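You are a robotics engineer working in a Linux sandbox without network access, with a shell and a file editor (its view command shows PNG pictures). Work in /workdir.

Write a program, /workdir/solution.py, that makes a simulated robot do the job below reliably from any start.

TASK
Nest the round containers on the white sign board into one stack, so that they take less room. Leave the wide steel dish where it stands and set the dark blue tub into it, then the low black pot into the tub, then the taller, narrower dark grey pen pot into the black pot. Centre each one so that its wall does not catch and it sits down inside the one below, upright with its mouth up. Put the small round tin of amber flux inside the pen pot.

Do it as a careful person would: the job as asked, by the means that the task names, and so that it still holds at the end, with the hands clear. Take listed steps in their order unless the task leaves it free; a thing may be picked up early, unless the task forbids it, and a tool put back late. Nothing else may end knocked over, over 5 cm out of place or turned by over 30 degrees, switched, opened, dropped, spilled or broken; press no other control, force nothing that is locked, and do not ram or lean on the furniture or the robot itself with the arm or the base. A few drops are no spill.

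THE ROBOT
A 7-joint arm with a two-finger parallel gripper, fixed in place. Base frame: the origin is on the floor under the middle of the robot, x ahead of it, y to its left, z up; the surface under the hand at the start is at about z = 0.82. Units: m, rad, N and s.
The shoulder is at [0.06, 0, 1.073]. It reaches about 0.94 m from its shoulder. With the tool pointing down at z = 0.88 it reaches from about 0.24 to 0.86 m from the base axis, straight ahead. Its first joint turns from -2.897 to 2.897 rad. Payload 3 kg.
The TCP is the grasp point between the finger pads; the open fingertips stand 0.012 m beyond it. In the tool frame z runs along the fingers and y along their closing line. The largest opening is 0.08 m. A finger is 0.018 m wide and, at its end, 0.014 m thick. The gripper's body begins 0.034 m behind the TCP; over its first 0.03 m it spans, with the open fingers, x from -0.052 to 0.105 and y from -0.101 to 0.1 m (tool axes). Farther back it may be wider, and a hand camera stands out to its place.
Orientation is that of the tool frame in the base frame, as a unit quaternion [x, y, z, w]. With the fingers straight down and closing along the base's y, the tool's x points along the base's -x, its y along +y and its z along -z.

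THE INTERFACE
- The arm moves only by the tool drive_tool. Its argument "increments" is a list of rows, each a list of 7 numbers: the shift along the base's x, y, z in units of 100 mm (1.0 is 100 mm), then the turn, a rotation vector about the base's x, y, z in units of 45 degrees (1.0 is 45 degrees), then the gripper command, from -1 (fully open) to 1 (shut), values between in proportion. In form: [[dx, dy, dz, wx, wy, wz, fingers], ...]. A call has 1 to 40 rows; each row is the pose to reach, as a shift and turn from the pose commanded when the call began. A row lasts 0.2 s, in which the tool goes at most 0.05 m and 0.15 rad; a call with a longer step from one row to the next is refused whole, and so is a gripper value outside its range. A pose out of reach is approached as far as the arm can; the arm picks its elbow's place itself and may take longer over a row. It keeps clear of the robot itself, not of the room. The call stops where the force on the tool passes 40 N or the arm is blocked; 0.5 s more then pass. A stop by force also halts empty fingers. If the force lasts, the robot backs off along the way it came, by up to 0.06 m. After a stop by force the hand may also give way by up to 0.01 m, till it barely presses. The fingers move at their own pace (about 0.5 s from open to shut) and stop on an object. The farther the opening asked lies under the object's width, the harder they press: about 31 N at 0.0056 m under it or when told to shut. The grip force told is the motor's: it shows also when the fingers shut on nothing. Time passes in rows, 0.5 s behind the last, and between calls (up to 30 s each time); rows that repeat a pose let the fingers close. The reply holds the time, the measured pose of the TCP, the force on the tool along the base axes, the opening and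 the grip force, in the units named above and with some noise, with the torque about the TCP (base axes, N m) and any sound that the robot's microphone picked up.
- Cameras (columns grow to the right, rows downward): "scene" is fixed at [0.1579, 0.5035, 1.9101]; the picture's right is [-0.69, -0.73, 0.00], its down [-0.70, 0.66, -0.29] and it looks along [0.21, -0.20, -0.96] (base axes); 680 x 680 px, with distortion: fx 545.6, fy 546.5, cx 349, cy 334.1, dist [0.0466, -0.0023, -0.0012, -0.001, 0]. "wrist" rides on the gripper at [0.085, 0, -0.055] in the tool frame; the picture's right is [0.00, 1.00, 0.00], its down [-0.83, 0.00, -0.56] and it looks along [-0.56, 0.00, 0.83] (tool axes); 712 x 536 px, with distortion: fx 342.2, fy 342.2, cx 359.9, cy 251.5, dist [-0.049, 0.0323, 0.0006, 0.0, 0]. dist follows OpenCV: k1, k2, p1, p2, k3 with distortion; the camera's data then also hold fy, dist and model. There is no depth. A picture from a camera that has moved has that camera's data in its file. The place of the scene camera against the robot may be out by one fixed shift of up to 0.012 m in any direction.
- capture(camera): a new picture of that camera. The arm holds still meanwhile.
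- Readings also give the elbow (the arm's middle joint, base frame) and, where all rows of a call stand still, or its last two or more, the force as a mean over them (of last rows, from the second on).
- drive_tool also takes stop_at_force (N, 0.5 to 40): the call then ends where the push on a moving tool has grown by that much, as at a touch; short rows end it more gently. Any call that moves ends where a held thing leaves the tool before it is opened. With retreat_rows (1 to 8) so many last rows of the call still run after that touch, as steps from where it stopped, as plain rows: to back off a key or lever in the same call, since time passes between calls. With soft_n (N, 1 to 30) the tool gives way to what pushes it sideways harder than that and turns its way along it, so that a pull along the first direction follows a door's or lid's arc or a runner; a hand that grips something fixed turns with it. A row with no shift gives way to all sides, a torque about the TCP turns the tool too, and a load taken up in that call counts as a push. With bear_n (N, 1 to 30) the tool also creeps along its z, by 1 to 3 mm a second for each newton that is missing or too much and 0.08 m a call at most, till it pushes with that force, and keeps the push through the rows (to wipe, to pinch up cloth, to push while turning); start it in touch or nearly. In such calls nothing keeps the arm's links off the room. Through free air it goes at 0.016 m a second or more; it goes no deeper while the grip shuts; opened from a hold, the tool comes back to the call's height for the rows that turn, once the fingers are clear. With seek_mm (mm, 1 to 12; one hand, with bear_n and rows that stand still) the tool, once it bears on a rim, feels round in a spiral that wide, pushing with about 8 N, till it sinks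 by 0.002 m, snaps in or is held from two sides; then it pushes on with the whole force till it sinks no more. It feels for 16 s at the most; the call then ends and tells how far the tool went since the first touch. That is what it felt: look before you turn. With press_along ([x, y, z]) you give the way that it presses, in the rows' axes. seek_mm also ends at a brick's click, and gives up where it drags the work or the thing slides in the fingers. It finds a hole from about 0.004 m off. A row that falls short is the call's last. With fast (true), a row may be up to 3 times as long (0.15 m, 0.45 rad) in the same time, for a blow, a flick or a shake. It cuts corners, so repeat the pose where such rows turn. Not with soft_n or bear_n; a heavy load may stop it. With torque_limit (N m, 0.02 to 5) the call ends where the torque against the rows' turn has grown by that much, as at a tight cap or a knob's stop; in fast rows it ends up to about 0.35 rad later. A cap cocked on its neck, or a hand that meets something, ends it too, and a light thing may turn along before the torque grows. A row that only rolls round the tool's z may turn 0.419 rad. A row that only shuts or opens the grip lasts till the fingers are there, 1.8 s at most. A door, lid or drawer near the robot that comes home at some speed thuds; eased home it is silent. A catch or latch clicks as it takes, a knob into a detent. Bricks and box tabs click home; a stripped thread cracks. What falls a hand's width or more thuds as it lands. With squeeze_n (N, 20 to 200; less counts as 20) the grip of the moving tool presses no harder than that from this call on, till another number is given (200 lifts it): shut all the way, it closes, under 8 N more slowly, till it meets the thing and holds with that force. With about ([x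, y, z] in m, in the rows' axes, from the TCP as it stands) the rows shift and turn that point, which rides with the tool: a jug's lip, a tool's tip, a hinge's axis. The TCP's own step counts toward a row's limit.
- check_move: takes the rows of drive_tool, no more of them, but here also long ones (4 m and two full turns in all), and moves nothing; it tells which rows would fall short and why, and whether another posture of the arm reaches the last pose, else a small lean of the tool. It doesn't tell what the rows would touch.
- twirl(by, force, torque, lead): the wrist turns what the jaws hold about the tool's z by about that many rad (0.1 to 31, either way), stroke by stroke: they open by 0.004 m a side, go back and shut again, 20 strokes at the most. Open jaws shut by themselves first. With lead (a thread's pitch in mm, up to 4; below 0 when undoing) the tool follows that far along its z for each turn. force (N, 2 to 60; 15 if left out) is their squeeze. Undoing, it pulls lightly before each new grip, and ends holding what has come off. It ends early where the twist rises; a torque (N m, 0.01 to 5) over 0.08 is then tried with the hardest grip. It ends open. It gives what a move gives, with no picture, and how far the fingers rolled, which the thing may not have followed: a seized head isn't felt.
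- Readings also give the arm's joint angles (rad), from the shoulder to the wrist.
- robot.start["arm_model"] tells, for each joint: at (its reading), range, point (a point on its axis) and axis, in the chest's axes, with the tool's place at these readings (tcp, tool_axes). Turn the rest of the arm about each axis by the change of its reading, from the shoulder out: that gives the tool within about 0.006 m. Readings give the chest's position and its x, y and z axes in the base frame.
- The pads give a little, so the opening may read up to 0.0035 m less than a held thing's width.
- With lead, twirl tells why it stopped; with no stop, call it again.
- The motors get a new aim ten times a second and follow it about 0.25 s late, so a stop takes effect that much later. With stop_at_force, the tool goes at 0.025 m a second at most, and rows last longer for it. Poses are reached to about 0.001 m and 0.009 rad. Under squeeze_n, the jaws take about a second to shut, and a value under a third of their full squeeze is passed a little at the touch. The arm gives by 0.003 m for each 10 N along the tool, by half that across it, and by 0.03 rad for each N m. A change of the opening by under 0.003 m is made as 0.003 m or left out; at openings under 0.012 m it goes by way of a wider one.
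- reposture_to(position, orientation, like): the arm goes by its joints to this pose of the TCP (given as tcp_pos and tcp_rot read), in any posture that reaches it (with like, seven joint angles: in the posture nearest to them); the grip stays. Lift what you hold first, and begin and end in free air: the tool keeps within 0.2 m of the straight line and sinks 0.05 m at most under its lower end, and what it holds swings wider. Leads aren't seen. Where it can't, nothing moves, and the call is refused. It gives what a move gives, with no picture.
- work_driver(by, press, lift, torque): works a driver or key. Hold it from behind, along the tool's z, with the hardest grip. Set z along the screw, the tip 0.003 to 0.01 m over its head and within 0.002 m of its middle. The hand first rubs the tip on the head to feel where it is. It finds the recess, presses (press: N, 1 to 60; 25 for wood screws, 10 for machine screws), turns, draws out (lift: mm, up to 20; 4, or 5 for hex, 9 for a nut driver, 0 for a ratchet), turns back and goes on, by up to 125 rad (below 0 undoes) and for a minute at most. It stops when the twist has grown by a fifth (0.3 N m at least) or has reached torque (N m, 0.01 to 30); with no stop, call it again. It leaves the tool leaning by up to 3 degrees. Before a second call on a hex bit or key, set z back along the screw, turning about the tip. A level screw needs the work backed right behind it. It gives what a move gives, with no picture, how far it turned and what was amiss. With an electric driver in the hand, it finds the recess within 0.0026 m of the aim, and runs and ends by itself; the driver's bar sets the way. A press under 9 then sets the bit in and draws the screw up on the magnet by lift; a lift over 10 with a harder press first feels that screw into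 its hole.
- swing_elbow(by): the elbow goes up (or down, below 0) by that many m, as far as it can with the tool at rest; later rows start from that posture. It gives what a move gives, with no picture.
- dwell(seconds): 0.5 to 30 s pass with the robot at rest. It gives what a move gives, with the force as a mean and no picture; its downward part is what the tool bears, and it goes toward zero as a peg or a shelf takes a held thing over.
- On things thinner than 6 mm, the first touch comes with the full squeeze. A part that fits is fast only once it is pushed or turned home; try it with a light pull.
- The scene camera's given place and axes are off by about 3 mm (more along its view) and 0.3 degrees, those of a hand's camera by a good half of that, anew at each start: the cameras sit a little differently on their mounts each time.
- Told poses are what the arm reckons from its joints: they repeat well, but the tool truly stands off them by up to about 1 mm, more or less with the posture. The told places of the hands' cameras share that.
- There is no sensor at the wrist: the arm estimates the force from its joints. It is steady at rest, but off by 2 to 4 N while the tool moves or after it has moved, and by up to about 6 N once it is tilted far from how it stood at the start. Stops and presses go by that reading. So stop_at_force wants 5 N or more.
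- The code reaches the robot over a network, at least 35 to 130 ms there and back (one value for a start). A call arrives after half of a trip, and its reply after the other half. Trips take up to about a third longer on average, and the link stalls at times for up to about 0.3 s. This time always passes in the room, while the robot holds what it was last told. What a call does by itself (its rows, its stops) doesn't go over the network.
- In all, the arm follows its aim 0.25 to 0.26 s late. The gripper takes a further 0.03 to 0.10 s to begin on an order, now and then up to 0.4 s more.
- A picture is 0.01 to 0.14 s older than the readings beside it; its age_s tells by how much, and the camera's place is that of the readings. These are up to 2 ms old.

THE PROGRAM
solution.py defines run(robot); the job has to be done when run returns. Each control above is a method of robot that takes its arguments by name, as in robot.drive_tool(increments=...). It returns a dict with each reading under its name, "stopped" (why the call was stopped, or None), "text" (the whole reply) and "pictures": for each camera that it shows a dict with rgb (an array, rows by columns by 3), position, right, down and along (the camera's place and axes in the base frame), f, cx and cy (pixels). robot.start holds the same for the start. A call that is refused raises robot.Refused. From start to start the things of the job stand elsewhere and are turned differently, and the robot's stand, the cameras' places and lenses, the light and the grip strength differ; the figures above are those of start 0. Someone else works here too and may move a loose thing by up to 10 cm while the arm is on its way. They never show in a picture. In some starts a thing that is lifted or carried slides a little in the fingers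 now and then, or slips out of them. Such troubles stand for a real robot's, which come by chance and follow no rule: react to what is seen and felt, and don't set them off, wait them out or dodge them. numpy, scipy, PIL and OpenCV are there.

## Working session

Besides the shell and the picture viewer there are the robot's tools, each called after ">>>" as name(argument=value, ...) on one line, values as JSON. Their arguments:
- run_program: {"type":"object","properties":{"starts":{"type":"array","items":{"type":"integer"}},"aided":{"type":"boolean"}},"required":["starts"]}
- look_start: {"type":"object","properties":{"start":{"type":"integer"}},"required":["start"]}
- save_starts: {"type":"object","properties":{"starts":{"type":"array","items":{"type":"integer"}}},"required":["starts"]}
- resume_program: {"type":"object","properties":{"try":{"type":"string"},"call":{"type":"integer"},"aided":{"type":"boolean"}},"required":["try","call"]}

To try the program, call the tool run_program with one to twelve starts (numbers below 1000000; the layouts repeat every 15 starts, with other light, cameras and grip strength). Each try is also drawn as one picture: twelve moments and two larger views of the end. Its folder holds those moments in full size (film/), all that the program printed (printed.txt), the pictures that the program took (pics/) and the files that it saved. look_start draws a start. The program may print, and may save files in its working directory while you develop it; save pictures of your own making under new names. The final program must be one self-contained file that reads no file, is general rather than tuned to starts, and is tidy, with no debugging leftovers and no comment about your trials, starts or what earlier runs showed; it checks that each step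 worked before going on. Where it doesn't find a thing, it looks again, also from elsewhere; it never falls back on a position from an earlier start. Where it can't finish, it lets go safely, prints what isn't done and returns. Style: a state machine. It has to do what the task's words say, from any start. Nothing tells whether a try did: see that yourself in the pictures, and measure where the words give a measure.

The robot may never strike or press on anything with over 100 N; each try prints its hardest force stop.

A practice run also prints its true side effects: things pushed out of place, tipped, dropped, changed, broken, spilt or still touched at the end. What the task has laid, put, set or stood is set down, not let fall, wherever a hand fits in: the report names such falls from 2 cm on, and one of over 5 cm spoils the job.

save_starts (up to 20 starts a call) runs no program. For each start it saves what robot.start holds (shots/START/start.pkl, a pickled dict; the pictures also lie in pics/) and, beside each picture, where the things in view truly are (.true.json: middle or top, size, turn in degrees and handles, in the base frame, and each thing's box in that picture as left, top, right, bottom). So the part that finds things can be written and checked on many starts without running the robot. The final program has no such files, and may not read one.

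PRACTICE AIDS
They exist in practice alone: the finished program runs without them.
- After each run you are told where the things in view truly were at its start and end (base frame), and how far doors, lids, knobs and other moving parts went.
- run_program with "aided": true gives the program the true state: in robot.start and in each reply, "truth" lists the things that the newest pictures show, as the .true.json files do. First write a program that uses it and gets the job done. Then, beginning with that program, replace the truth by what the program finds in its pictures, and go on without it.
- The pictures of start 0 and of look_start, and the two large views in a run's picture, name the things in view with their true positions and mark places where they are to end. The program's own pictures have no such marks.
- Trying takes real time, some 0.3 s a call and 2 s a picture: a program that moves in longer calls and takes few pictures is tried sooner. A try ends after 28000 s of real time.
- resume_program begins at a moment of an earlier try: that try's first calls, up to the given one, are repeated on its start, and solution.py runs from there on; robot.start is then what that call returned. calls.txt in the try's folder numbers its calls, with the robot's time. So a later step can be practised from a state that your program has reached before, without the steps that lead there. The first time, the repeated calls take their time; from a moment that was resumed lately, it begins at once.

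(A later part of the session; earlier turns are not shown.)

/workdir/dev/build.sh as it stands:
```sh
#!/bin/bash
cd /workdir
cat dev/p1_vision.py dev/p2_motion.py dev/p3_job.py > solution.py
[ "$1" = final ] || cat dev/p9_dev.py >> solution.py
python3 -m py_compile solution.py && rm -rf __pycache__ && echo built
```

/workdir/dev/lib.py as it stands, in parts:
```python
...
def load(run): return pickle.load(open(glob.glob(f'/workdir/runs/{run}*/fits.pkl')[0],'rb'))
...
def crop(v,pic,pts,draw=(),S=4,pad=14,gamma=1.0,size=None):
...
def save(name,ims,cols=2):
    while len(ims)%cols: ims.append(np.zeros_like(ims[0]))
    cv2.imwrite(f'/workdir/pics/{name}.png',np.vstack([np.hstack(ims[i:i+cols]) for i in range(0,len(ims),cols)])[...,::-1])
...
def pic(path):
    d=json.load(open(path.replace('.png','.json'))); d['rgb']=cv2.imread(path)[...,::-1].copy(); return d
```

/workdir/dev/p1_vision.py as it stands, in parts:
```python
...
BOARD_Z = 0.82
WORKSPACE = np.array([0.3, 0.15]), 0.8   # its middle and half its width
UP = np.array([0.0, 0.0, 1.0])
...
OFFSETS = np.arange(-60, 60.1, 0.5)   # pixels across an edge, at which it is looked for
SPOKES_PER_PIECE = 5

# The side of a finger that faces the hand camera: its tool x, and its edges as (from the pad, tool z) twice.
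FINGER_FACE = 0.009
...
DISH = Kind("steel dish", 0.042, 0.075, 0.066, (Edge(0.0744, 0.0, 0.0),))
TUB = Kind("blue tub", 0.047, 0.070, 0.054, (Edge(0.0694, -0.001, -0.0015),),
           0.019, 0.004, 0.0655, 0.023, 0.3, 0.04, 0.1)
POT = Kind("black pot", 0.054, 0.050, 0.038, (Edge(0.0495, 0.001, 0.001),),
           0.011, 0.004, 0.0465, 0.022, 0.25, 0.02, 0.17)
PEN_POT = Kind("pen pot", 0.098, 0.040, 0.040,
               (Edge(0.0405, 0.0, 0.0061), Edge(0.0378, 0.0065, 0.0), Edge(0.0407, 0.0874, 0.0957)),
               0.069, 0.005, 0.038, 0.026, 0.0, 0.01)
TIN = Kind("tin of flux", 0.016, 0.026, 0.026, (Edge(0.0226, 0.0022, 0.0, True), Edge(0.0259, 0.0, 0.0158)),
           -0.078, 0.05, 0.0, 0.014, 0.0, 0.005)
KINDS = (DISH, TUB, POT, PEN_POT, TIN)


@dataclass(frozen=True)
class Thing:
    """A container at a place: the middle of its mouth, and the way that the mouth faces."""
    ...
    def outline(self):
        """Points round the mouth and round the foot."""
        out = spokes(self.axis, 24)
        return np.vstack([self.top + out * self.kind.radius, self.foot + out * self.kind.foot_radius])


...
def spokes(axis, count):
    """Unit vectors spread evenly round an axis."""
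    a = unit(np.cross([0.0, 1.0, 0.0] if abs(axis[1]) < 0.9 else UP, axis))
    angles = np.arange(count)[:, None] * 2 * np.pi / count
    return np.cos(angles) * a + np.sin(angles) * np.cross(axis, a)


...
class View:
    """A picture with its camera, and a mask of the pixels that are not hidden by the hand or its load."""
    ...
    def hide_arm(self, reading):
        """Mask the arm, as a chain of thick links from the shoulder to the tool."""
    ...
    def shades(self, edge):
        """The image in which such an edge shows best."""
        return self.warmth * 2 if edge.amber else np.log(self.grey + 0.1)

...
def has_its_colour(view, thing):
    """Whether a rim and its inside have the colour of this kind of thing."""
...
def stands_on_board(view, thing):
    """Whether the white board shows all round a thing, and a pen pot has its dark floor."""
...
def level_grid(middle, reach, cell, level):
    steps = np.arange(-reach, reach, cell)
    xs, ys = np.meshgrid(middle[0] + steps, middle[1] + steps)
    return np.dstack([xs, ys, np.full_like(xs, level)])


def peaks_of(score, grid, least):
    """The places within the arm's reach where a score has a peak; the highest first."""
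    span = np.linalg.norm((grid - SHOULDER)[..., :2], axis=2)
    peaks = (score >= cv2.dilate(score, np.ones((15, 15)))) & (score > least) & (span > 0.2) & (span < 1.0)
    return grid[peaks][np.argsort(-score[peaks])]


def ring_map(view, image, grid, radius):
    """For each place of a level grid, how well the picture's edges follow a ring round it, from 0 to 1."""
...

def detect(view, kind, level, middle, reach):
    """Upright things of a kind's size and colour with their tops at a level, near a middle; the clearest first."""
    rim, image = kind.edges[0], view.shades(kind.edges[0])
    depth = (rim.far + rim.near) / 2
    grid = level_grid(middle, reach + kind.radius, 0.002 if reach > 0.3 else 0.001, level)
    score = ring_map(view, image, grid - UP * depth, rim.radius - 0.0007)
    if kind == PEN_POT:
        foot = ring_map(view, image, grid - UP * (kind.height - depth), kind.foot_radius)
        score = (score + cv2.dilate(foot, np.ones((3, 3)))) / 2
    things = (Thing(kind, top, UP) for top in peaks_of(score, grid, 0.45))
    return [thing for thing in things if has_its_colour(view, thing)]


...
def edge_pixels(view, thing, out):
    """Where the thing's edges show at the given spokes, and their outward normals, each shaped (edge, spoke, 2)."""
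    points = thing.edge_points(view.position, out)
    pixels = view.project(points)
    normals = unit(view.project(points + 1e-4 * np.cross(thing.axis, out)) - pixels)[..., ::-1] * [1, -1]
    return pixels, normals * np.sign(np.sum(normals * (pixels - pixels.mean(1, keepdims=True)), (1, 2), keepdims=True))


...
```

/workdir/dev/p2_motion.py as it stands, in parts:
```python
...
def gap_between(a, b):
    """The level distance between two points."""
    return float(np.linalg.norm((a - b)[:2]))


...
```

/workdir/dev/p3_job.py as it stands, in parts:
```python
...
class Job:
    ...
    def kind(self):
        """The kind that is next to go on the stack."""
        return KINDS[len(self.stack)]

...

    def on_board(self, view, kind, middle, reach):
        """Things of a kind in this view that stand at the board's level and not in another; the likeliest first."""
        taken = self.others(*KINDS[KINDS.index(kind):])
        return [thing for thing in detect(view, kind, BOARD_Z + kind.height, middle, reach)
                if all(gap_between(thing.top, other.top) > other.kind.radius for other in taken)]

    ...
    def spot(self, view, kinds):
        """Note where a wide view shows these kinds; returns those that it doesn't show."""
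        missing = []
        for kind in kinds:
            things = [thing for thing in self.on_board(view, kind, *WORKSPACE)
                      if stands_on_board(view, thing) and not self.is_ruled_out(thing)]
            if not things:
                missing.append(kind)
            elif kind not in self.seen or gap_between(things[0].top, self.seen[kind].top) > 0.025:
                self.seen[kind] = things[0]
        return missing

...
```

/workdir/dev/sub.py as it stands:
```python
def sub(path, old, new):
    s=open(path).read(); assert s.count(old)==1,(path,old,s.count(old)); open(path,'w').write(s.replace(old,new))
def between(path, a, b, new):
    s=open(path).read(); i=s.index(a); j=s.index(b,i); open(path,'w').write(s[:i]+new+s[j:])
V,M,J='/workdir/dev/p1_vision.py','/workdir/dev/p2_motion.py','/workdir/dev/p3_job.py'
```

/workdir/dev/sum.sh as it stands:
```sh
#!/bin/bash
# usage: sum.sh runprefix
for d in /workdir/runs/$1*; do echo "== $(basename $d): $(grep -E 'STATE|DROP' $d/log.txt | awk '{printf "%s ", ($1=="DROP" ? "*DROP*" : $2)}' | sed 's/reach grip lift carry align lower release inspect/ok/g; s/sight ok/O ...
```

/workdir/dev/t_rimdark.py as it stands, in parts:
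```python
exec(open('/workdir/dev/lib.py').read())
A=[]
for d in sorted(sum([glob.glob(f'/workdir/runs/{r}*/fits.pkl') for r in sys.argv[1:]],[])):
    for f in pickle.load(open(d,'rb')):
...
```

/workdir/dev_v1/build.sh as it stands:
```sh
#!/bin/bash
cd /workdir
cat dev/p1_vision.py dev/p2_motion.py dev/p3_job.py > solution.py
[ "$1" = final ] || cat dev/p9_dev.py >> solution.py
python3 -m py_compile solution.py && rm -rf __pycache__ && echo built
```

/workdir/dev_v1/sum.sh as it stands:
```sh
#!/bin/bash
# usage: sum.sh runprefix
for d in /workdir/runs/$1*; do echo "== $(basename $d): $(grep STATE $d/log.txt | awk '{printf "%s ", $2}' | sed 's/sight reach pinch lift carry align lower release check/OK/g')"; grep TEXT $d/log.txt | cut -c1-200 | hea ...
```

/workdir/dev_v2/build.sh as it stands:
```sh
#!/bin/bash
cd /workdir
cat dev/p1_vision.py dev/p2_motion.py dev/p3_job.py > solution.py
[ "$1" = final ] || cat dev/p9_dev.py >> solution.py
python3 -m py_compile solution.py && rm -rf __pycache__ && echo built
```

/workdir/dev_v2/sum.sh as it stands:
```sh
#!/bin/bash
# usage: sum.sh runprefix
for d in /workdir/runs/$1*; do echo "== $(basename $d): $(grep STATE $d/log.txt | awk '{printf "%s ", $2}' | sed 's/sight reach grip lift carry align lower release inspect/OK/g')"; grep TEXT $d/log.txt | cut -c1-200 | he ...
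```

```bash
cd /workdir; dev/sum.sh 028; for s in 46 47 50 52; do echo "--$s"; grep -A12 "DROP" runs/028_start$s/log.txt | grep -E "DROP|TRUE" | cut -c1-170; done; awk '/DROP/{f=1} f' runs/028_start53/log.txt | grep -E "STATE (reach|grip|lift|put)|TRUE|grasp|STOP|TEXT|FIT.* (reach|lift)" | cut -c1-170 | head -50
```

```text
== 028_start46: survey OK OK sight .. *DROP* rec sight sight_fallen ok sight .. *DROP* rec park 
== 028_start47: survey OK OK sight .. *DROP* rec sight sight_fallen ok sight .. *DROP* rec ok park 
== 028_start50: survey OK OK sight .. *DROP* rec sight sight_fallen search sight_fallen ok sight .. *DROP* rec OK park 
== 028_start51: survey OK OK sight sight_fallen search sight .. *DROP* rec sight sight_fallen search sight_fallen search sight_fallen search search sight sight_fallen search sight_fallen search sight_fallen search search give_up park 
== 028_start52: survey OK OK sight .. *DROP* rec OK sight .. *DROP* rec OK park 
== 028_start53: survey OK OK sight .. *DROP* rec sight sight_fallen search sight_fallen reach rec sight sight_fallen search sight_fallen reach rec sight sight_fallen search sight_fallen reach rec sight sight_fallen search sight_fallen reach rec sight sight_fallen search sight_fallen reach rec sight sight_fallen search sight_fallen reach rec sight sight_fallen search sight_fallen reach rec sight sight_fallen search sight_fallen reach give_up park 
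   TEXT ['out of reach, approached as far as the arm can: row 13 (row 13: the arm is stretched; short by 0.008 m and 0.087 rad)']
   TEXT ['out of reach, approached as far as the arm can: row 1 (row 1: the arm is stretched; short by 0.008 m and 0.0 rad)']
   TEXT ['out of reach, approached as far as the arm can: row 13 (row 13: the arm is stretched; short by 0.008 m and 0.087 rad)']
--46
  DROP pen pot at [0.279 0.31  0.924] base [0.263 0.293 0.893]
  TRUE blue tub [0.265, 0.295, 0.857] tilt 0 z [0.834, 0.881] | black pot [0.259, 0.295, 0.865] tilt 0 z [0.838, 0.892] | pen pot [0.242, 0.29, 0.919] tilt 39 z [0.845, 0
  DROP tin of flux at [0.269 0.319 0.988] base [0.258 0.295 0.962]
  TRUE pen pot [0.259, 0.296, 0.911] tilt 0 z [0.862, 0.961] | tin of flux [0.264, 0.298, 0.893] tilt 90 z [0.863, 0.922]
--47
  DROP pen pot at [0.351 0.255 0.925] base [0.352 0.227 0.893]
  TRUE black pot [0.351, 0.23, 0.866] tilt 2 z [0.837, 0.896] | pen pot [0.351, 0.217, 0.919] tilt 25 z [0.855, 0.983]
  DROP tin of flux at [0.357 0.259 0.99 ] base [0.348 0.23  0.963]
  TRUE pen pot [0.348, 0.231, 0.913] tilt 1 z [0.863, 0.962] | tin of flux [0.356, 0.264, 0.969] tilt 1 z [0.961, 0.978]
--50
  DROP pen pot at [0.173 0.527 0.924] base [0.183 0.501 0.893]
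  TRUE black pot [0.183, 0.494, 0.866] tilt 1 z [0.838, 0.894] | pen pot [0.185, 0.479, 0.92] tilt 33 z [0.852, 0.988]
  DROP tin of flux at [0.269 0.672 0.932] base [0.184 0.495 0.962]
  TRUE tin of flux [0.272, 0.674, 0.828] tilt 0 z [0.82, 0.836]
--52
  DROP pen pot at [0.304 0.462 0.886] base [0.366 0.279 0.892]
  TRUE pen pot [0.311, 0.469, 0.869] tilt 0 z [0.82, 0.918]
  DROP tin of flux at [0.461 0.591 0.892] base [0.365 0.278 0.962]
  TRUE tin of flux [0.432, 0.588, 0.83] tilt 4 z [0.82, 0.84]
  TRUE pen pot [0.222, 0.483, 0.86] tilt 90 z [0.807, 0.914]
STATE reach pen pot t=190
   TEXT ['out of reach, approached as far as the arm can: row 13 (row 13: the arm is stretched; short by 0.008 m and 0.087 rad)']
  grasp [ 1.22  1.    0.03 -0.56  0.  ] shift [-2.2 -0.4  2.2]
   TEXT ['out of reach, approached as far as the arm can: row 1 (row 1: the arm is stretched; short by 0.008 m and 0.0 rad)']
STATE reach pen pot t=304
   TEXT ['out of reach, approached as far as the arm can: row 13 (row 13: the arm is stretched; short by 0.008 m and 0.087 rad)']
  grasp [ 1.22  1.    0.03 -0.56  0.  ] shift [-2.2 -0.3  2.2]
   TEXT ['out of reach, approached as far as the arm can: row 1 (row 1: the arm is stretched; short by 0.007 m and 0.0 rad)']
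STATE reach pen pot t=421
   TEXT ['out of reach, approached as far as the arm can: row 13 (row 13: the arm is stretched; short by 0.007 m and 0.07 rad)']
  grasp [ 1.22 -1.    0.03 -0.56  0.  ] shift [-2.3 -0.3  2.2]
   TEXT ['out of reach, approached as far as the arm can: row 1 (row 1: the arm is stretched; short by 0.008 m and 0.0 rad)']
STATE reach pen pot t=535
   TEXT ['out of reach, approached as far as the arm can: row 13 (row 13: the arm is stretched; short by 0.009 m and 0.087 rad)']
  grasp [ 1.22  1.    0.03 -0.56  0.  ] shift [-2.3 -0.3  2.2]
   TEXT ['out of reach, approached as far as the arm can: row 1 (row 1: the arm is stretched; short by 0.008 m and 0.0 rad)']
STATE reach pen pot t=653
   TEXT ['out of reach, approached as far as the arm can: row 13 (row 13: the arm is stretched; short by 0.007 m and 0.07 rad)']
  grasp [ 1.22 -1.    0.03 -0.56  0.  ] shift [-2.2 -0.3  2.2]
   TEXT ['out of reach, approached as far as the arm can: row 1 (row 1: the arm is stretched; short by 0.008 m and 0.0 rad)']
STATE reach pen pot t=770
   TEXT ['out of reach, approached as far as the arm can: row 13 (row 13: the arm is stretched; short by 0.009 m and 0.087 rad)']
  grasp [ 1.22  1.    0.03 -0.56  0.  ] shift [-2.2 -0.3  2.2]
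   TEXT ['out of reach, approached as far as the arm can: row 1 (row 1: the arm is stretched; short by 0.008 m and 0.0 rad)']
STATE reach pen pot t=889
   TEXT ['out of reach, approached as far as the arm can: row 13 (row 13: the arm is stretched; short by 0.007 m and 0.07 rad)']
  grasp [ 1.22 -1.    0.03 -0.56  0.  ] shift [-2.2 -0.3  2.3]
   TEXT ['out of reach, approached as far as the arm can: row 1 (row 1: the arm is stretched; short by 0.008 m and 0.0 rad)']
STATE reach pen pot t=1010
  grasp [ 1.22 -1.    0.03 -0.56  0.  ] shift [-2.2 -0.3  2.3]
```

```bash
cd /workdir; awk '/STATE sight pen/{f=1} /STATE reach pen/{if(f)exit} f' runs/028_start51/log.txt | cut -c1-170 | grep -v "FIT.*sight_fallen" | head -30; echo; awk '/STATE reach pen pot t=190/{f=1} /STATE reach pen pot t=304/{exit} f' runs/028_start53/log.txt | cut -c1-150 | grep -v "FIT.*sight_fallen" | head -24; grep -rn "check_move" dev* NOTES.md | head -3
```

```text
STATE sight pen pot t=79
   mv n=8  p=[0.5784, 0.4297, 1.0171] w=0.0800 F=[0.9, 0.0, -1.7] q=[0.42, 0.44, 0.32, 1.62, -0.15, 1.1, 0.09] 
   mv n=13  p=[0.578, 0.4306, 1.0189] w=0.0800 F=[0.1, -1.1, 0.7] q=[0.26, 0.48, 0.52, 1.61, -0.26, 1.12, -1.25] 
   mv n=26  p=[0.5773, 0.4305, 1.0178] w=0.0800 F=[0.1, -1.3, -0.5] q=[0.6, 0.43, 0.11, 1.62, -0.04, 1.09, 1.44] 
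STATE sight_fallen pen pot t=94
   mv n=1  p=[0.5776, 0.4302, 1.0274] w=0.0800 F=[-1.7, -0.5, -0.6] q=[0.59, 0.42, 0.12, 1.61, -0.04, 1.11, 1.43] 
   mv n=7  p=[0.578, 0.4298, 1.0289] w=0.0800 F=[0.4, 0.0, -0.4] q=[0.52, 0.43, 0.21, 1.6, -0.1, 1.13, 0.75] 
   mv n=15  p=[0.578, 0.4302, 1.0292] w=0.0800 F=[-1.2, -0.1, -1.1] q=[0.33, 0.45, 0.43, 1.6, -0.2, 1.13, -0.78] 
STATE search pen pot t=101
   mv n=10  p=[0.431, 0.2534, 1.1994] w=0.0800 F=[0.5, -0.4, 0.2] q=[0.2, -0.38, 0.34, 2.11, 0.13, 1.38, -0.11] 
   mv n=10  p=[0.2235, 0.4201, 1.2002] w=0.0800 F=[0.9, -0.7, -0.4] q=[0.49, -0.43, 0.58, 2.1, 0.23, 1.41, -0.2] 
STATE sight pen pot t=124
   mv n=9  p=[0.2598, 0.2641, 1.018] w=0.0800 F=[0.4, 0.5, -1.2] q=[0.48, -0.69, 0.45, 2.8, 0.34, 1.01, -0.27] 
  FIT#71 sight pen pot sup=0.85 top=[0.2588 0.2627 0.9179] tilt=0.2 d=[-1.2 -1.3 -0.1] err=[-0.1 -0.2 -0.1] ttilt=0

STATE reach pen pot t=190
   mv n=13  p=[0.2225, 0.5764, 0.9617] w=0.0247 F=[1.8, -0.6, -2.2] q=[1.14, 1.18, 0.38, 0.54, -0.16, 2.38, 0.14] 
   TEXT ['out of reach, approached as far as the arm can: row 13 (row 13: the arm is stretched; short by 0.008 m and 0.087 rad)']
  grasp [ 1.22  1.    0.03 -0.56  0.  ] shift [-2.2 -0.4  2.2]
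STATE recover pen pot t=217
   mv n=3  p=[0.2227, 0.5762, 0.9619] w=0.0247 F=[1.8, -0.4, -2.0] q=[1.14, 1.18, 0.38, 0.54, -0.16, 2.38, 0.14] 
   mv n=5  p=[0.2227, 0.5762, 0.9618] w=0.0247 F=[2.1, -0.6, -1.2] q=[1.15, 1.2, 0.37, 0.52, -0.15, 2.4, 0.13] 
   TEXT ['out of reach, approached as far as the arm can: row 1 (row 1: the arm is stretched; short by 0.008 m and 0.0 rad)']
STATE inspect pen pot t=219
   mv n=12  p=[0.2458, 0.2483, 1.0616] w=0.0797 F=[0.6, 0.2, -2.0] q=[0.73, -0.72, 0.18, 2.72, 0.12, 1.22, -0.11] 
  FIT#88 inspect pen pot sup=0.40 top=[0.2343 0.2339 0.9597] tilt=2.0 d=[ -9.6 -10.7  -2.7] err=[  13.9 -249.8   50.7] ttilt=90
  FIT#89 inspect pen pot sup=0.45 top=[0.2223 0.2277 0.962 ] tilt=3.3 d=[-6.7 -2.8 -0.4] err=[   2.8 -254.    53.1] ttilt=90
  FIT#90 inspect black pot sup=0.90 top=[0.2412 0.2415 0.8937] tilt=3.0 d=[-0.2 -0.2  0.2] err=[-0.8 -1.6  1.8] ttilt=0
STATE sight pen pot t=222
   mv n=11  p=[0.521, 0.4076, 1.0186] w=0.0797 F=[0.0, -0.4, -1.4] q=[0.56, 0.26, 0.17, 1.87, -0.05, 1.03, 0.04] 
   mv n=13  p=[0.5197, 0.4085, 1.018] w=0.0797 F=[0.1, 0.0, -0.9] q=[0.42, 0.26, 0.33, 1.88, -0.09, 1.01, -1.35] 
   mv n=26  p=[0.5193, 0.4083, 1.0174] w=0.0797 F=[-0.2, 0.8, -1.8] q=[0.67, 0.25, 0.06, 1.88, -0.02, 1.01, 1.42] 
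STATE sight_fallen pen pot t=238
   mv n=1  p=[0.519, 0.408, 1.0282] w=0.0797 F=[0.9, -0.5, -1.5] q=[0.67, 0.24, 0.06, 1.87, -0.02, 1.03, 1.42] 
   mv n=7  p=[0.5204, 0.4077, 1.0297] w=0.0797 F=[1.6, -0.5, -1.5] q=[0.6, 0.24, 0.13, 1.87, -0.04, 1.04, 0.73] 
   mv n=15  p=[0.5203, 0.4082, 1.0289] w=0.0797 F=[-0.6, 0.7, -2.2] q=[0.51, 0.25, 0.24, 1.86, -0.07, 1.04, -0.86] 
STATE search pen pot t=246
   mv n=10  p=[0.4319, 0.2534, 1.1995] w=0.0797 F=[1.6, 0.5, -2.0] q=[0.4, -0.36, 0.17, 2.11, 0.07, 1.38, -0.05] 
   mv n=10  p=[0.2225, 0.4203, 1.1997] w=0.0797 F=[1.5, 0.1, -1.8] q=[0.68, -0.39, 0.44, 2.11, 0.16, 1.39, -0.14] 
```

```bash
cd /workdir; ls runs/028_start51/pics | head -8; cat dev/t_detect.py; cat > dev/t_phantom.py <<'E'
exec(open('/workdir/dev/lib.py').read())
import re
rows=[]; ims=[]
for d in sorted(sum([glob.glob(f'/workdir/runs/{r}*') for r in sys.argv[1:]],[])):
    s=int(d.split('start')[1])
    T=json.load(open(glob.glob(f'/workdir/shots/{s}/pics/*scene*.true.json')[0])); T=T if isinstance(T,list) else T.get('things',T.get('truth'))
    t=[x for x in T if 'pen pot' in x['name']]
    if not t: continue
    c=np.array(t[0]['centre'])
    for p in sorted(glob.glob(d+'/pics/*scene.png'))[:3]:
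        pc=pic(p); v=View(pc); k=PEN_POT; rim=k.edges[0]; image=v.shades(rim); depth=(rim.far+rim.near)/2
        grid=level_grid(WORKSPACE[0],WORKSPACE[1]+k.radius,0.002,BOARD_Z+k.height)
        a=ring_map(v,image,grid-UP*depth,rim.radius-.0007); b=cv2.dilate(ring_map(v,image,grid-UP*(k.height-depth),k.foot_radius),np.ones((3,3)))
        for top in peaks_of((a+b)/2,grid,0.45):
            th=Thing(k,top,UP)
            if has_its_colour(v,th) and stands_on_board(v,th):
                i=np.unravel_index(np.argmin(np.linalg.norm(grid-top,axis=2)),a.shape)
                ok=gap_between(top,c)<0.11
                rows.append((ok,a[i],b[i],(a[i]+b[i])/2))
                if not ok:
                    print(d[-11:],p[-14:],top.round(2),a[i].round(2),b[i].round(2))
                    ims.append(crop(v,pc,th.outline(),[(edge_pixels(v,th,spokes(UP,24))[0],(0,255,0))],size=200,pad=30))
R=np.array(rows,float); a=R[R[:,0]==1]; print('true',len(a),np.percentile(a[:,1:],[0,2,10,50],axis=0).round(2))
if ims: save('a',ims[:12],6)
E
python3 dev/t_phantom.py 024 026 027 028
```

```text
000_scene.json
000_scene.png
000_wrist.json
000_wrist.png
003_wrist.json
003_wrist.png
004_scene.json
004_scene.png
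import sys,json,pickle,time
exec(open('dev/p1_vision.py').read())
NAMES={DISH:'dish',TUB:'tub',POT:'scrap pot',PEN_POT:'pen pot',TIN:'tin of'}
good={k:[] for k in KINDS}; FP={k:[] for k in KINDS}; MISS={k:[] for k in KINDS}
for i in range(60):
    s=pickle.load(open(f'shots/{i}/start.pkl','rb'))
    tr=json.load(open(f'shots/{i}/pics/000_scene.true.json'))['things']
    v=View(s['pictures']['scene']); v.hide_arm(s)
    for k in KINDS:
        t=[t for t in tr if NAMES[k] in t['name']][0]
        hits=[(1,h) for h in detect(v,k,BOARD_Z+k.height,(0.3,0.15),0.8) if has_its_colour(v,h) and stands_on_board(v,h)]
        ok=False
        for sc,h in hits:
            e=np.linalg.norm(h.top[:2]-t['centre'][:2])
            if e<0.03: ok=True; good[k].append((sc,e))
            elif not any(np.linalg.norm(h.top[:2]-u['centre'][:2])<0.07 for u in tr if any(n in u['name'] for n in ('tub','dish')) and NAMES[k] not in u['name']): FP[k].append((i,round(float(e),2),ok)) if not ok else None
        if not ok:
            th=Thing(k,np.r_[t['centre'][:2],BOARD_Z+k.height],UP); out=spokes(UP,48)
            fr=sample(v.free,v.project(th.top+out*k.radius)).mean()
            if fr>0.7:
                mouth=np.vstack([th.top+out*k.edges[0].radius*x for x in (0.2,0.4,0.6,0.75,0.85)])
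                MISS[k].append((i,round(float(fr),2),round(float(np.median(v.seen(v.grey,mouth))),2),round(float(np.mean(v.seen(v.warmth,mouth)<-0.12)),2),round(float(np.median(v.seen(v.warmth,mouth))),2),bool(stands_on_board(v,th)),bool(has_its_colour(v,th))))
for k in KINDS:
    g=np.array(good[k]); print(k.name,len(g),np.round(np.percentile(g[:,0],[0,10,50,100]),2),np.round(np.percentile(g[:,1],[50,100]),4),'\n  FP',FP[k][:12],len(FP[k]),'\n  MISS',MISS[k][:12])
024_start27 /000_scene.png [ 0.67 -0.04  0.92] 0.58 0.55
024_start27 /003_scene.png [ 0.67 -0.04  0.92] 0.58 0.55
024_start27 /006_scene.png [ 0.67 -0.04  0.92] 0.61 0.51
024_start28 /000_scene.png [0.61 0.15 0.92] 0.49 0.51
024_start28 /003_scene.png [0.62 0.14 0.92] 0.47 0.55
024_start28 /006_scene.png [0.61 0.15 0.92] 0.51 0.52
024_start29 /000_scene.png [0.49 0.52 0.92] 0.54 0.61
024_start29 /005_scene.png [0.49 0.52 0.92] 0.53 0.6
024_start29 /005_scene.png [0.32 0.28 0.92] 0.57 0.52
024_start29 /035_scene.png [0.49 0.52 0.92] 0.54 0.6
024_start29 /035_scene.png [0.33 0.27 0.92] 0.55 0.51
024_start31 /000_scene.png [0.52 0.47 0.92] 0.42 0.57
024_start31 /004_scene.png [0.52 0.47 0.92] 0.41 0.56
024_start31 /004_scene.png [0.32 0.24 0.92] 0.53 0.41
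024_start31 /033_scene.png [0.52 0.47 0.92] 0.41 0.57
024_start31 /033_scene.png [0.32 0.23 0.92] 0.5 0.43
024_start32 /000_scene.png [0.52 0.51 0.92] 0.5 0.47
024_start32 /005_scene.png [0.51 0.51 0.92] 0.52 0.47
024_start32 /034_scene.png [0.52 0.51 0.92] 0.51 0.5
024_start33 /000_scene.png [0.47 0.47 0.92] 0.48 0.48
024_start33 /004_scene.png [0.47 0.47 0.92] 0.44 0.49
024_start33 /033_scene.png [0.47 0.47 0.92] 0.47 0.47
024_start35 /000_scene.png [0.41 0.56 0.92] 0.61 0.46
024_start35 /005_scene.png [0.41 0.56 0.92] 0.63 0.46
024_start35 /034_scene.png [0.41 0.56 0.92] 0.64 0.46
024_start36 /000_scene.png [0.56 0.45 0.92] 0.46 0.46
024_start36 /005_scene.png [0.56 0.45 0.92] 0.46 0.46
024_start36 /034_scene.png [0.56 0.45 0.92] 0.46 0.45
026_start39 /000_scene.png [0.48 0.46 0.92] 0.5 0.55
026_start39 /005_scene.png [0.2  0.16 0.92] 0.59 0.49
026_start39 /005_scene.png [0.48 0.46 0.92] 0.5 0.56
026_start39 /035_scene.png [0.47 0.46 0.92] 0.55 0.5
026_start39 /035_scene.png [0.18 0.17 0.92] 0.53 0.44
026_start41 /007_scene.png [0.29 0.25 0.92] 0.61 0.56
026_start43 /000_scene.png [0.61 0.16 0.92] 0.5 0.61
026_start43 /004_scene.png [0.61 0.16 0.92] 0.5 0.61
026_start43 /004_scene.png [0.25 0.12 0.92] 0.48 0.42
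026_start43 /034_scene.png [0.61 0.16 0.92] 0.5 0.61
026_start44 /000_scene.png [0.48 0.52 0.92] 0.53 0.58
026_start44 /005_scene.png [0.48 0.52 0.92] 0.54 0.59
026_start44 /034_scene.png [0.48 0.52 0.92] 0.55 0.58
026_start44 /034_scene.png [0.36 0.25 0.92] 0.53 0.38
027_start43 /000_scene.png [0.61 0.16 0.92] 0.5 0.61
027_start43 /004_scene.png [0.61 0.16 0.92] 0.5 0.61
027_start43 /004_scene.png [0.25 0.12 0.92] 0.59 0.33
027_start43 /034_scene.png [0.61 0.16 0.92] 0.5 0.61
027_start45 /000_scene.png [0.51 0.47 0.92] 0.45 0.58
027_start45 /004_scene.png [0.51 0.47 0.92] 0.45 0.58
027_start45 /007_scene.png [0.51 0.47 0.92] 0.45 0.57
027_start49 /000_scene.png [0.27 0.66 0.92] 0.48 0.46
027_start49 /004_scene.png [0.28 0.66 0.92] 0.44 0.55
027_start49 /034_scene.png [0.27 0.66 0.92] 0.5 0.48
028_start50 /000_scene.png [0.38 0.55 0.92] 0.65 0.6
028_start50 /005_scene.png [0.39 0.55 0.92] 0.66 0.57
028_start50 /005_scene.png [0.05 0.44 0.92] 0.52 0.4
028_start50 /034_scene.png [0.38 0.55 0.92] 0.65 0.59
028_start50 /034_scene.png [0.05 0.44 0.92] 0.53 0.41
028_start51 /004_scene.png [0.58 0.43 0.92] 0.44 0.46
028_start51 /036_scene.png [0.58 0.43 0.92] 0.45 0.47
028_start53 /000_scene.png [0.52 0.41 0.92] 0.43 0.57
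028_start53 /005_scene.png [0.52 0.41 0.92] 0.44 0.56
028_start53 /034_scene.png [0.52 0.41 0.92] 0.44 0.56
true 89 [[0.36 0.38 0.52]
 [0.64 0.68 0.57]
 [0.73 0.88 0.83]
 [0.82 0.91 0.86]]
```

```bash
cd /workdir; cat > dev/t_scores.py <<'E'
exec(open('/workdir/dev/lib.py').read())
NAMES={DISH:'dish',TUB:'tub',POT:'scrap pot',PEN_POT:'pen pot',TIN:'tin of'}
S={k:[] for k in KINDS}; F={k:[] for k in KINDS}
for i in range(60):
    s=pickle.load(open(f'shots/{i}/start.pkl','rb')); tr=json.load(open(f'shots/{i}/pics/000_scene.true.json'))['things']
    v=View(s['pictures']['scene']); v.hide_arm(s)
    for k in KINDS:
        c=np.array([t for t in tr if NAMES[k] in t['name']][0]['centre'])
        rim=k.edges[0]; image=v.shades(rim); depth=(rim.far+rim.near)/2
        grid=level_grid(WORKSPACE[0],WORKSPACE[1]+k.radius,0.002,BOARD_Z+k.height)
        a=ring_map(v,image,grid-UP*depth,rim.radius-.0007)
        if k==PEN_POT: a=(a+cv2.dilate(ring_map(v,image,grid-UP*(k.height-depth),k.foot_radius),np.ones((3,3))))/2
        first=True
        for top in peaks_of(a,grid,0.45):
            th=Thing(k,top,UP)
            if has_its_colour(v,th) and stands_on_board(v,th):
                sc=a[np.unravel_index(np.argmin(np.linalg.norm(grid-top,axis=2)),a.shape)]
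                if gap_between(top,c)<0.03:
                    if first: S[k].append(sc); first=False
                elif not any(gap_between(top,np.array(u['centre']))<0.07 for u in tr if any(n in u['name'] for n in('tub','dish'))): F[k].append(sc)
for k in KINDS: print(k.name,len(S[k]),np.sort(S[k])[:8].round(2),np.median(S[k]).round(2),'| false',len(F[k]),np.sort(F[k])[-5:].round(2))
E
python3 dev/t_scores.py
```

```text
steel dish 54 [0.5  0.5  0.55 0.62 0.63 0.65 0.67 0.67] 0.77 | false 2 [0.45 0.47]
blue tub 57 [0.54 0.55 0.58 0.6  0.61 0.62 0.67 0.71] 0.89 | false 0 []
black pot 60 [0.87 0.89 0.89 0.89 0.89 0.89 0.89 0.9 ] 0.95 | false 11 [0.7  0.7  0.7  0.73 0.75]
pen pot 56 [0.61 0.74 0.79 0.81 0.82 0.82 0.82 0.83] 0.86 | false 33 [0.57 0.57 0.58 0.59 0.62]
tin of flux 59 [0.48 0.58 0.97 0.98 0.98 0.98 0.98 0.98] 0.98 | false 0 []
```

```bash
cd /workdir; cat > /tmp/e.py <<'E'
exec(open('/workdir/dev/sub.py').read())
sub(V,'''def detect(view, kind, level, middle, reach):''','''def detect(view, kind, level, middle, reach, clarity=FAINT):''')
sub(V,'peaks_of(score, grid, 0.45))','peaks_of(score, grid, clarity))')
sub(V,'''SPOKES_PER_PIECE = 5
''','''SPOKES_PER_PIECE = 5
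FAINT = 0.45   # the least clarity, from 0 to 1, at which a ring counts as seen
''')
sub(V,'''KINDS = (DISH, TUB, POT, PEN_POT, TIN)
''','''KINDS = (DISH, TUB, POT, PEN_POT, TIN)
CLEAR = {POT: 0.8, PEN_POT: 0.68}   # the clarity that tells these from other dark things in a wide view
''')
sub(J,'def on_board(self, view, kind, middle, reach):','def on_board(self, view, kind, middle, reach, clarity=FAINT):')
sub(J,'BOARD_Z + kind.height, middle, reach)\n','BOARD_Z + kind.height, middle, reach, clarity)\n')
sub(J,'''            things = [thing for thing in self.on_board(view, kind, *WORKSPACE)
''','''            clarity = max(CLEAR.get(kind, FAINT) - 0.05 * self.searches, FAINT)
            things = [thing for thing in self.on_board(view, kind, *WORKSPACE, clarity)
''')
E
python3 /tmp/e.py; dev/build.sh
```

```text
built
```

>>> run_program(starts=[100,101,102,103,104,105,106,107,108,109,110,111])

```text
start 100: the program ran to its end; ended at 159 s after 104 calls; force stops 0; side effects: none; picture: runs/029_start100/film.png
truly, at the start (base frame, m): blue plastic tub middle [0.488, -0.28, 0.843], turned -92.0 degrees; steel parts dish middle [0.407, -0.033, 0.841], turned -156.0 degrees; black scrap pot middle [0.65, -0.25, 0.847], turned -90.0 degrees; pen pot middle [0.338, 0.213, 0.869], turned -6.0 degrees; tin of rosin flux middle [0.819, 0.27, 0.828], turned 80.0 degrees; black smartphone middle [0.643, -0.073, 0.825], turned -134.0 degrees; black smartphone side button middle [0.635, -0.118, 0.825], slid to -0.0 (shut 0.0, open 0.001); silver foil pouch middle [0.765, -0.038, 0.825]
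truly, at the end (base frame, m): blue plastic tub middle [0.407, -0.035, 0.857], turned -17.0 degrees; steel parts dish middle [0.407, -0.033, 0.841], turned -156.0 degrees; black scrap pot middle [0.407, -0.034, 0.865], turned -146.0 degrees; pen pot middle [0.407, -0.034, 0.911], turned -42.0 degrees; tin of rosin flux middle [0.406, -0.025, 0.874], turned 164.0 degrees; black smartphone middle [0.643, -0.073, 0.825], turned -134.0 degrees; black smartphone side button middle [0.635, -0.118, 0.825], slid to -0.0 (shut 0.0, open 0.001); silver foil pouch middle [0.765, -0.038, 0.825]
truly, parts that move: black smartphone side button slides from 0 (shut) to 1 (open) mm: -0 at the start, -0 to -0 on the way, -0 at the end
Done: the tub, the black pot and the pen pot are nested in the dish, with the tin inside.

start 101: the program ran to its end; ended at 178 s after 110 calls; force stops 0; side effects: none; picture: runs/029_start101/film.png
truly, at the start (base frame, m): blue plastic tub middle [0.435, 0.04, 0.844], turned -126.0 degrees; steel parts dish middle [0.277, 0.213, 0.842], turned 180.0 degrees; black scrap pot middle [0.544, 0.233, 0.847], turned 1.0 degrees; pen pot middle [0.219, 0.673, 0.869], turned 123.0 degrees; tin of rosin flux middle [0.331, 0.806, 0.828], turned -69.0 degrees; black smartphone middle [0.506, 0.474, 0.825], turned -89.0 degrees
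truly, at the end (base frame, m): blue plastic tub middle [0.277, 0.21, 0.859], turned -70.0 degrees; steel parts dish middle [0.277, 0.213, 0.842], turned 179.0 degrees; black scrap pot middle [0.279, 0.208, 0.866], turned 104.0 degrees; pen pot middle [0.279, 0.208, 0.913], turned 8.0 degrees; tin of rosin flux middle [0.28, 0.207, 0.876], turned 135.0 degrees; black smartphone middle [0.506, 0.474, 0.825], turned -89.0 degrees
truly, parts that move: black smartphone side button slides from 0 (shut) to 1 (open) mm: -0 at the start, -0 to -0 on the way, -0 at the end
Done: the tub, the black pot and the pen pot are nested in the dish, with the tin inside.

start 102: the program ran to its end; ended at 155 s after 102 calls; force stops 0; side effects: none; picture: runs/029_start102/film.png
truly, at the start (base frame, m): blue plastic tub middle [0.518, -0.308, 0.843], turned -173.0 degrees; steel parts dish middle [0.379, -0.073, 0.842], turned 77.0 degrees; black scrap pot middle [0.865, -0.199, 0.847], turned -99.0 degrees; pen pot middle [0.61, 0.3, 0.869], turned 26.0 degrees; tin of rosin flux middle [0.754, 0.207, 0.828], turned -137.0 degrees
truly, at the end (base frame, m): blue plastic tub middle [0.379, -0.075, 0.859], turned -82.0 degrees; steel parts dish middle [0.379, -0.073, 0.842], turned 77.0 degrees; black scrap pot middle [0.378, -0.074, 0.866], turned 148.0 degrees; pen pot middle [0.378, -0.074, 0.913], turned -85.0 degrees; tin of rosin flux middle [0.378, -0.074, 0.876], turned -147.0 degrees; black smartphone side button middle [0.685, -0.118, 0.825], slid to -0.0 (shut 0.0, open 0.001); black smartphone middle [0.693, -0.073, 0.825], turned -134.0 degrees
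truly, parts that move: black smartphone side button slides from 0 (shut) to 1 (open) mm: -0 at the start, -0 to -0 on the way, -0 at the end
Done: the tub, the black pot and the pen pot are nested in the dish, with the tin inside.

start 103: the program ran to its end; ended at 160 s after 106 calls; force stops 0; side effects: none; picture: runs/029_start103/film.png
truly, at the start (base frame, m): blue plastic tub middle [0.378, -0.126, 0.844], turned 117.0 degrees; steel parts dish middle [0.329, 0.191, 0.842], turned 121.0 degrees; black scrap pot middle [0.843, -0.012, 0.847], turned 116.0 degrees; pen pot middle [0.498, 0.505, 0.87], turned -85.0 degrees; tin of rosin flux middle [0.822, 0.403, 0.828], turned 8.0 degrees; black smartphone middle [0.643, 0.127, 0.825], turned -134.0 degrees; silver foil pouch middle [0.765, 0.162, 0.825]
truly, at the end (base frame, m): blue plastic tub middle [0.328, 0.191, 0.858], turned -150.0 degrees; steel parts dish middle [0.329, 0.191, 0.842], turned 121.0 degrees; black scrap pot middle [0.328, 0.191, 0.866], turned -132.0 degrees; pen pot middle [0.328, 0.191, 0.912], turned -170.0 degrees; tin of rosin flux middle [0.328, 0.193, 0.875], turned -108.0 degrees; black smartphone middle [0.643, 0.127, 0.825], turned -134.0 degrees; black smartphone side button middle [0.635, 0.083, 0.825], slid to -0.0 (shut 0.0, open 0.001)
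truly, parts that move: black smartphone side button slides from 0 (shut) to 1 (open) mm: -0 at the start, -0 to -0 on the way, -0 at the end
Done: the tub, the black pot and the pen pot are nested in the dish, with the tin inside.

start 104: the program ran to its end; ended at 144 s after 104 calls; force stops 0; side effects: none; picture: runs/029_start104/film.png
truly, at the start (base frame, m): blue plastic tub middle [0.5, 0.09, 0.845], turned -73.0 degrees; steel parts dish middle [0.375, 0.356, 0.841], turned -91.0 degrees; black scrap pot middle [0.675, 0.409, 0.847], turned -21.0 degrees; pen pot middle [0.27, 0.519, 0.87], turned -113.0 degrees; tin of rosin flux middle [0.277, 0.666, 0.828], turned 115.0 degrees; curled blue liner scrap middle [0.653, -0.01, 0.834], its own corners [[0.728, -0.038, 0.837], [0.653, 0.033, 0.829], [0.655, 0.037, 0.827], [0.724, -0.035, 0.837]], 66% lying open; self-adhesive light strip middle [0.724, 0.101, 0.829], its own corners [[0.705, 0.076, 0.821], [0.873, 0.443, 0.823], [0.873, 0.443, 0.829], [0.707, 0.071, 0.821]], 98% lying open; blue backing liner middle [0.725, 0.102, 0.829], its own corners [[0.665, 0.058, 0.826], [0.873, 0.443, 0.823], [0.873, 0.443, 0.829], [0.667, 0.055, 0.822]], 99% lying open
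truly, at the end (base frame, m): blue plastic tub middle [0.375, 0.357, 0.857], turned -29.0 degrees; steel parts dish middle [0.375, 0.356, 0.841], turned -91.0 degrees; black scrap pot middle [0.373, 0.356, 0.865], turned -13.0 degrees; pen pot middle [0.373, 0.356, 0.912], turned -135.0 degrees; tin of rosin flux middle [0.38, 0.364, 0.875], turned 93.0 degrees; black smartphone side button middle [0.567, 0.472, 0.825], slid to -0.0 (shut 0.0, open 0.001); black smartphone middle [0.542, 0.509, 0.825], turned -89.0 degrees
truly, parts that move: black smartphone side button slides from 0 (shut) to 1 (open) mm: -0 at the start, -0 to -0 on the way, -0 at the end
Done: the tub, the black pot and the pen pot are nested in the dish, with the tin inside.

start 105: the program ran to its end; ended at 224 s after 141 calls; force stops 0; side effects: none; picture: runs/029_start105/film.png
truly, at the start (base frame, m): blue plastic tub middle [0.636, 0.212, 0.843], turned -45.0 degrees; steel parts dish middle [0.426, 0.118, 0.842], turned 176.0 degrees; black scrap pot middle [0.728, 0.305, 0.847], turned -46.0 degrees; pen pot middle [0.146, 0.61, 0.869], turned -157.0 degrees; tin of rosin flux middle [0.442, 0.759, 0.828], turned 101.0 degrees
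truly, at the end (base frame, m): blue plastic tub middle [0.426, 0.113, 0.858], turned -14.0 degrees; steel parts dish middle [0.426, 0.116, 0.842], turned 177.0 degrees; black scrap pot middle [0.424, 0.113, 0.866], turned -64.0 degrees; pen pot middle [0.424, 0.113, 0.912], turned 160.0 degrees; tin of rosin flux middle [0.424, 0.114, 0.876], turned -32.0 degrees; curled blue liner scrap middle [0.689, -0.046, 0.834], its own corners [[0.764, -0.073, 0.837], [0.689, -0.002, 0.829], [0.69, 0.002, 0.827], [0.76, -0.07, 0.837]], 66% lying open
truly, parts that move: black smartphone side button slides from 0 (shut) to 1 (open) mm: -0 at the start, -0 to -0 on the way, -0 at the end
Done: the tub, the black pot and the pen pot are nested in the dish, with the tin inside.

start 106: the program ran to its end; ended at 159 s after 103 calls; force stops 0; side effects: none; picture: runs/029_start106/film.png
truly, at the start (base frame, m): blue plastic tub middle [0.503, 0.056, 0.844], turned -167.0 degrees; steel parts dish middle [0.263, 0.293, 0.841], turned 152.0 degrees; black scrap pot middle [0.713, 0.382, 0.847], turned -154.0 degrees; pen pot middle [0.402, 0.411, 0.869], turned 109.0 degrees; tin of rosin flux middle [0.41, 0.774, 0.828], turned 89.0 degrees; curled blue liner scrap middle [0.689, -0.045, 0.834], its own corners [[0.764, -0.073, 0.837], [0.689, -0.002, 0.829], [0.69, 0.002, 0.827], [0.76, -0.07, 0.837]], 66% lying open
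truly, at the end (base frame, m): blue plastic tub middle [0.265, 0.292, 0.857], turned -95.0 degrees; steel parts dish middle [0.263, 0.293, 0.841], turned 152.0 degrees; black scrap pot middle [0.266, 0.291, 0.865], turned -96.0 degrees; pen pot middle [0.266, 0.291, 0.912], turned 154.0 degrees; tin of rosin flux middle [0.268, 0.291, 0.875], turned -18.0 degrees
truly, parts that move: black smartphone side button slides from 0 (shut) to 1 (open) mm: -0 at the start, -0 to -0 on the way, -0 at the end
Done: the tub, the black pot and the pen pot are nested in the dish, with the tin inside.

start 107: the program ran to its end; ended at 176 s after 120 calls; force stops 0; side effects: none; picture: runs/029_start107/film.png
truly, at the start (base frame, m): blue plastic tub middle [0.54, 0.106, 0.845], turned 46.0 degrees; steel parts dish middle [0.349, 0.228, 0.842], turned -156.0 degrees; black scrap pot middle [0.735, 0.389, 0.847], turned -34.0 degrees; pen pot middle [0.213, 0.536, 0.87], turned -170.0 degrees; tin of rosin flux middle [0.239, 0.704, 0.828], turned -59.0 degrees
truly, at the end (base frame, m): blue plastic tub middle [0.349, 0.23, 0.859], turned 104.0 degrees; steel parts dish middle [0.349, 0.228, 0.842], turned -156.0 degrees; black scrap pot middle [0.35, 0.231, 0.866], turned 28.0 degrees; pen pot middle [0.35, 0.231, 0.913], turned -171.0 degrees; tin of rosin flux middle [0.346, 0.231, 0.876], turned -114.0 degrees; black smartphone middle [0.542, 0.509, 0.825], turned -89.0 degrees
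truly, parts that move: black smartphone side button slides from 0 (shut) to 1 (open) mm: -0 at the start, -0 to -0 on the way, -0 at the end
Done: the tub, the black pot and the pen pot are nested in the dish, with the tin inside.

start 108: the program ran to its end; ended at 157 s after 106 calls; force stops 0; side effects: none; picture: runs/029_start108/film.png
truly, at the start (base frame, m): blue plastic tub middle [0.53, 0.207, 0.843], turned -122.0 degrees; steel parts dish middle [0.334, 0.337, 0.841], turned -137.0 degrees; black scrap pot middle [0.761, 0.535, 0.847], turned -139.0 degrees; pen pot middle [0.207, 0.566, 0.87], turned -177.0 degrees; tin of rosin flux middle [0.414, 0.762, 0.828], turned -65.0 degrees; black smartphone middle [0.506, 0.474, 0.825], turned -89.0 degrees; silver foil pouch middle [0.568, 0.585, 0.825]
truly, at the end (base frame, m): blue plastic tub middle [0.331, 0.337, 0.857], turned -70.0 degrees; steel parts dish middle [0.334, 0.337, 0.841], turned -137.0 degrees; black scrap pot middle [0.332, 0.337, 0.865], turned -78.0 degrees; pen pot middle [0.332, 0.337, 0.912], turned 156.0 degrees; tin of rosin flux middle [0.336, 0.338, 0.875], turned -165.0 degrees; black smartphone middle [0.506, 0.474, 0.825], turned -89.0 degrees; black smartphone side button middle [0.532, 0.437, 0.825], slid to -0.0 (shut 0.0, open 0.001)
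truly, parts that move: black smartphone side button slides from 0 (shut) to 1 (open) mm: -0 at the start, -0 to -0 on the way, -0 at the end
Done: the tub, the black pot and the pen pot are nested in the dish, with the tin inside.

start 109: the program ran to its end; ended at 165 s after 101 calls; force stops 0; side effects: none; picture: runs/029_start109/film.png
truly, at the start (base frame, m): blue plastic tub middle [0.616, 0.355, 0.844], turned 49.0 degrees; steel parts dish middle [0.324, 0.415, 0.842], turned 21.0 degrees; black scrap pot middle [0.51, 0.536, 0.847], turned 63.0 degrees; pen pot middle [0.138, 0.573, 0.869], turned 70.0 degrees; tin of rosin flux middle [-0.007, 0.865, 0.828], turned -101.0 degrees
truly, at the end (base frame, m): blue plastic tub middle [0.325, 0.414, 0.858], turned 80.0 degrees; steel parts dish middle [0.324, 0.415, 0.842], turned 21.0 degrees; black scrap pot middle [0.33, 0.414, 0.866], turned 71.0 degrees; pen pot middle [0.331, 0.415, 0.912], turned 42.0 degrees; tin of rosin flux middle [0.334, 0.414, 0.875], turned 143.0 degrees; black smartphone middle [0.323, 0.693, 0.825], turned -44.0 degrees
truly, parts that move: black smartphone side button slides from 0 (shut) to 1 (open) mm: -0 at the start, -0 to -0 on the way, -0 at the end
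Done: the tub, the black pot and the pen pot are nested in the dish, with the tin inside.

start 110: the program ran to its end; ended at 173 s after 127 calls; force stops 0; side effects: none; picture: runs/029_start110/film.png
truly, at the start (base frame, m): blue plastic tub middle [0.364, 0.326, 0.843], turned -101.0 degrees; steel parts dish middle [0.182, 0.5, 0.842], turned 76.0 degrees; black scrap pot middle [0.663, 0.585, 0.847], turned -140.0 degrees; pen pot middle [0.07, 0.695, 0.87], turned 96.0 degrees; tin of rosin flux middle [0.325, 0.767, 0.828], turned 71.0 degrees; black smartphone side button middle [0.461, 0.507, 0.825], slid to -0.0 (shut 0.0, open 0.001); black smartphone middle [0.436, 0.544, 0.825], turned -89.0 degrees
truly, at the end (base frame, m): blue plastic tub middle [0.181, 0.501, 0.858], turned -69.0 degrees; steel parts dish middle [0.182, 0.5, 0.842], turned 76.0 degrees; black scrap pot middle [0.18, 0.502, 0.866], turned -66.0 degrees; pen pot middle [0.18, 0.501, 0.912], turned 82.0 degrees; tin of rosin flux middle [0.181, 0.499, 0.875], turned 68.0 degrees; black smartphone middle [0.436, 0.544, 0.825], turned -89.0 degrees; black smartphone side button middle [0.461, 0.507, 0.825], slid to -0.0 (shut 0.0, open 0.001)
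truly, parts that move: black smartphone side button slides from 0 (shut) to 1 (open) mm: -0 at the start, -0 to -0 on the way, -0 at the end
Done: the tub, the black pot and the pen pot are nested in the dish, with the tin inside.

start 111: the program ran to its end; ended at 156 s after 102 calls; force stops 0; side effects: none; picture: runs/029_start111/film.png
truly, at the start (base frame, m): blue plastic tub middle [0.629, 0.036, 0.844], turned -104.0 degrees; steel parts dish middle [0.386, 0.356, 0.841], turned 153.0 degrees; black scrap pot middle [0.784, 0.293, 0.847], turned 38.0 degrees; pen pot middle [0.259, 0.263, 0.869], turned -52.0 degrees; tin of rosin flux middle [0.446, 0.763, 0.828], turned -180.0 degrees; black smartphone middle [0.613, 0.438, 0.825], turned -89.0 degrees
truly, at the end (base frame, m): blue plastic tub middle [0.385, 0.358, 0.857], turned -112.0 degrees; steel parts dish middle [0.386, 0.356, 0.841], turned 153.0 degrees; black scrap pot middle [0.386, 0.358, 0.865], turned 124.0 degrees; pen pot middle [0.386, 0.358, 0.912], turned -14.0 degrees; tin of rosin flux middle [0.386, 0.357, 0.875], turned 78.0 degrees; black smartphone middle [0.613, 0.438, 0.825], turned -89.0 degrees
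truly, parts that move: black smartphone side button slides from 0 (shut) to 1 (open) mm: -0 at the start, -0 to -0 on the way, -0 at the end
Done: the tub, the black pot and the pen pot are nested in the dish, with the tin inside.
```

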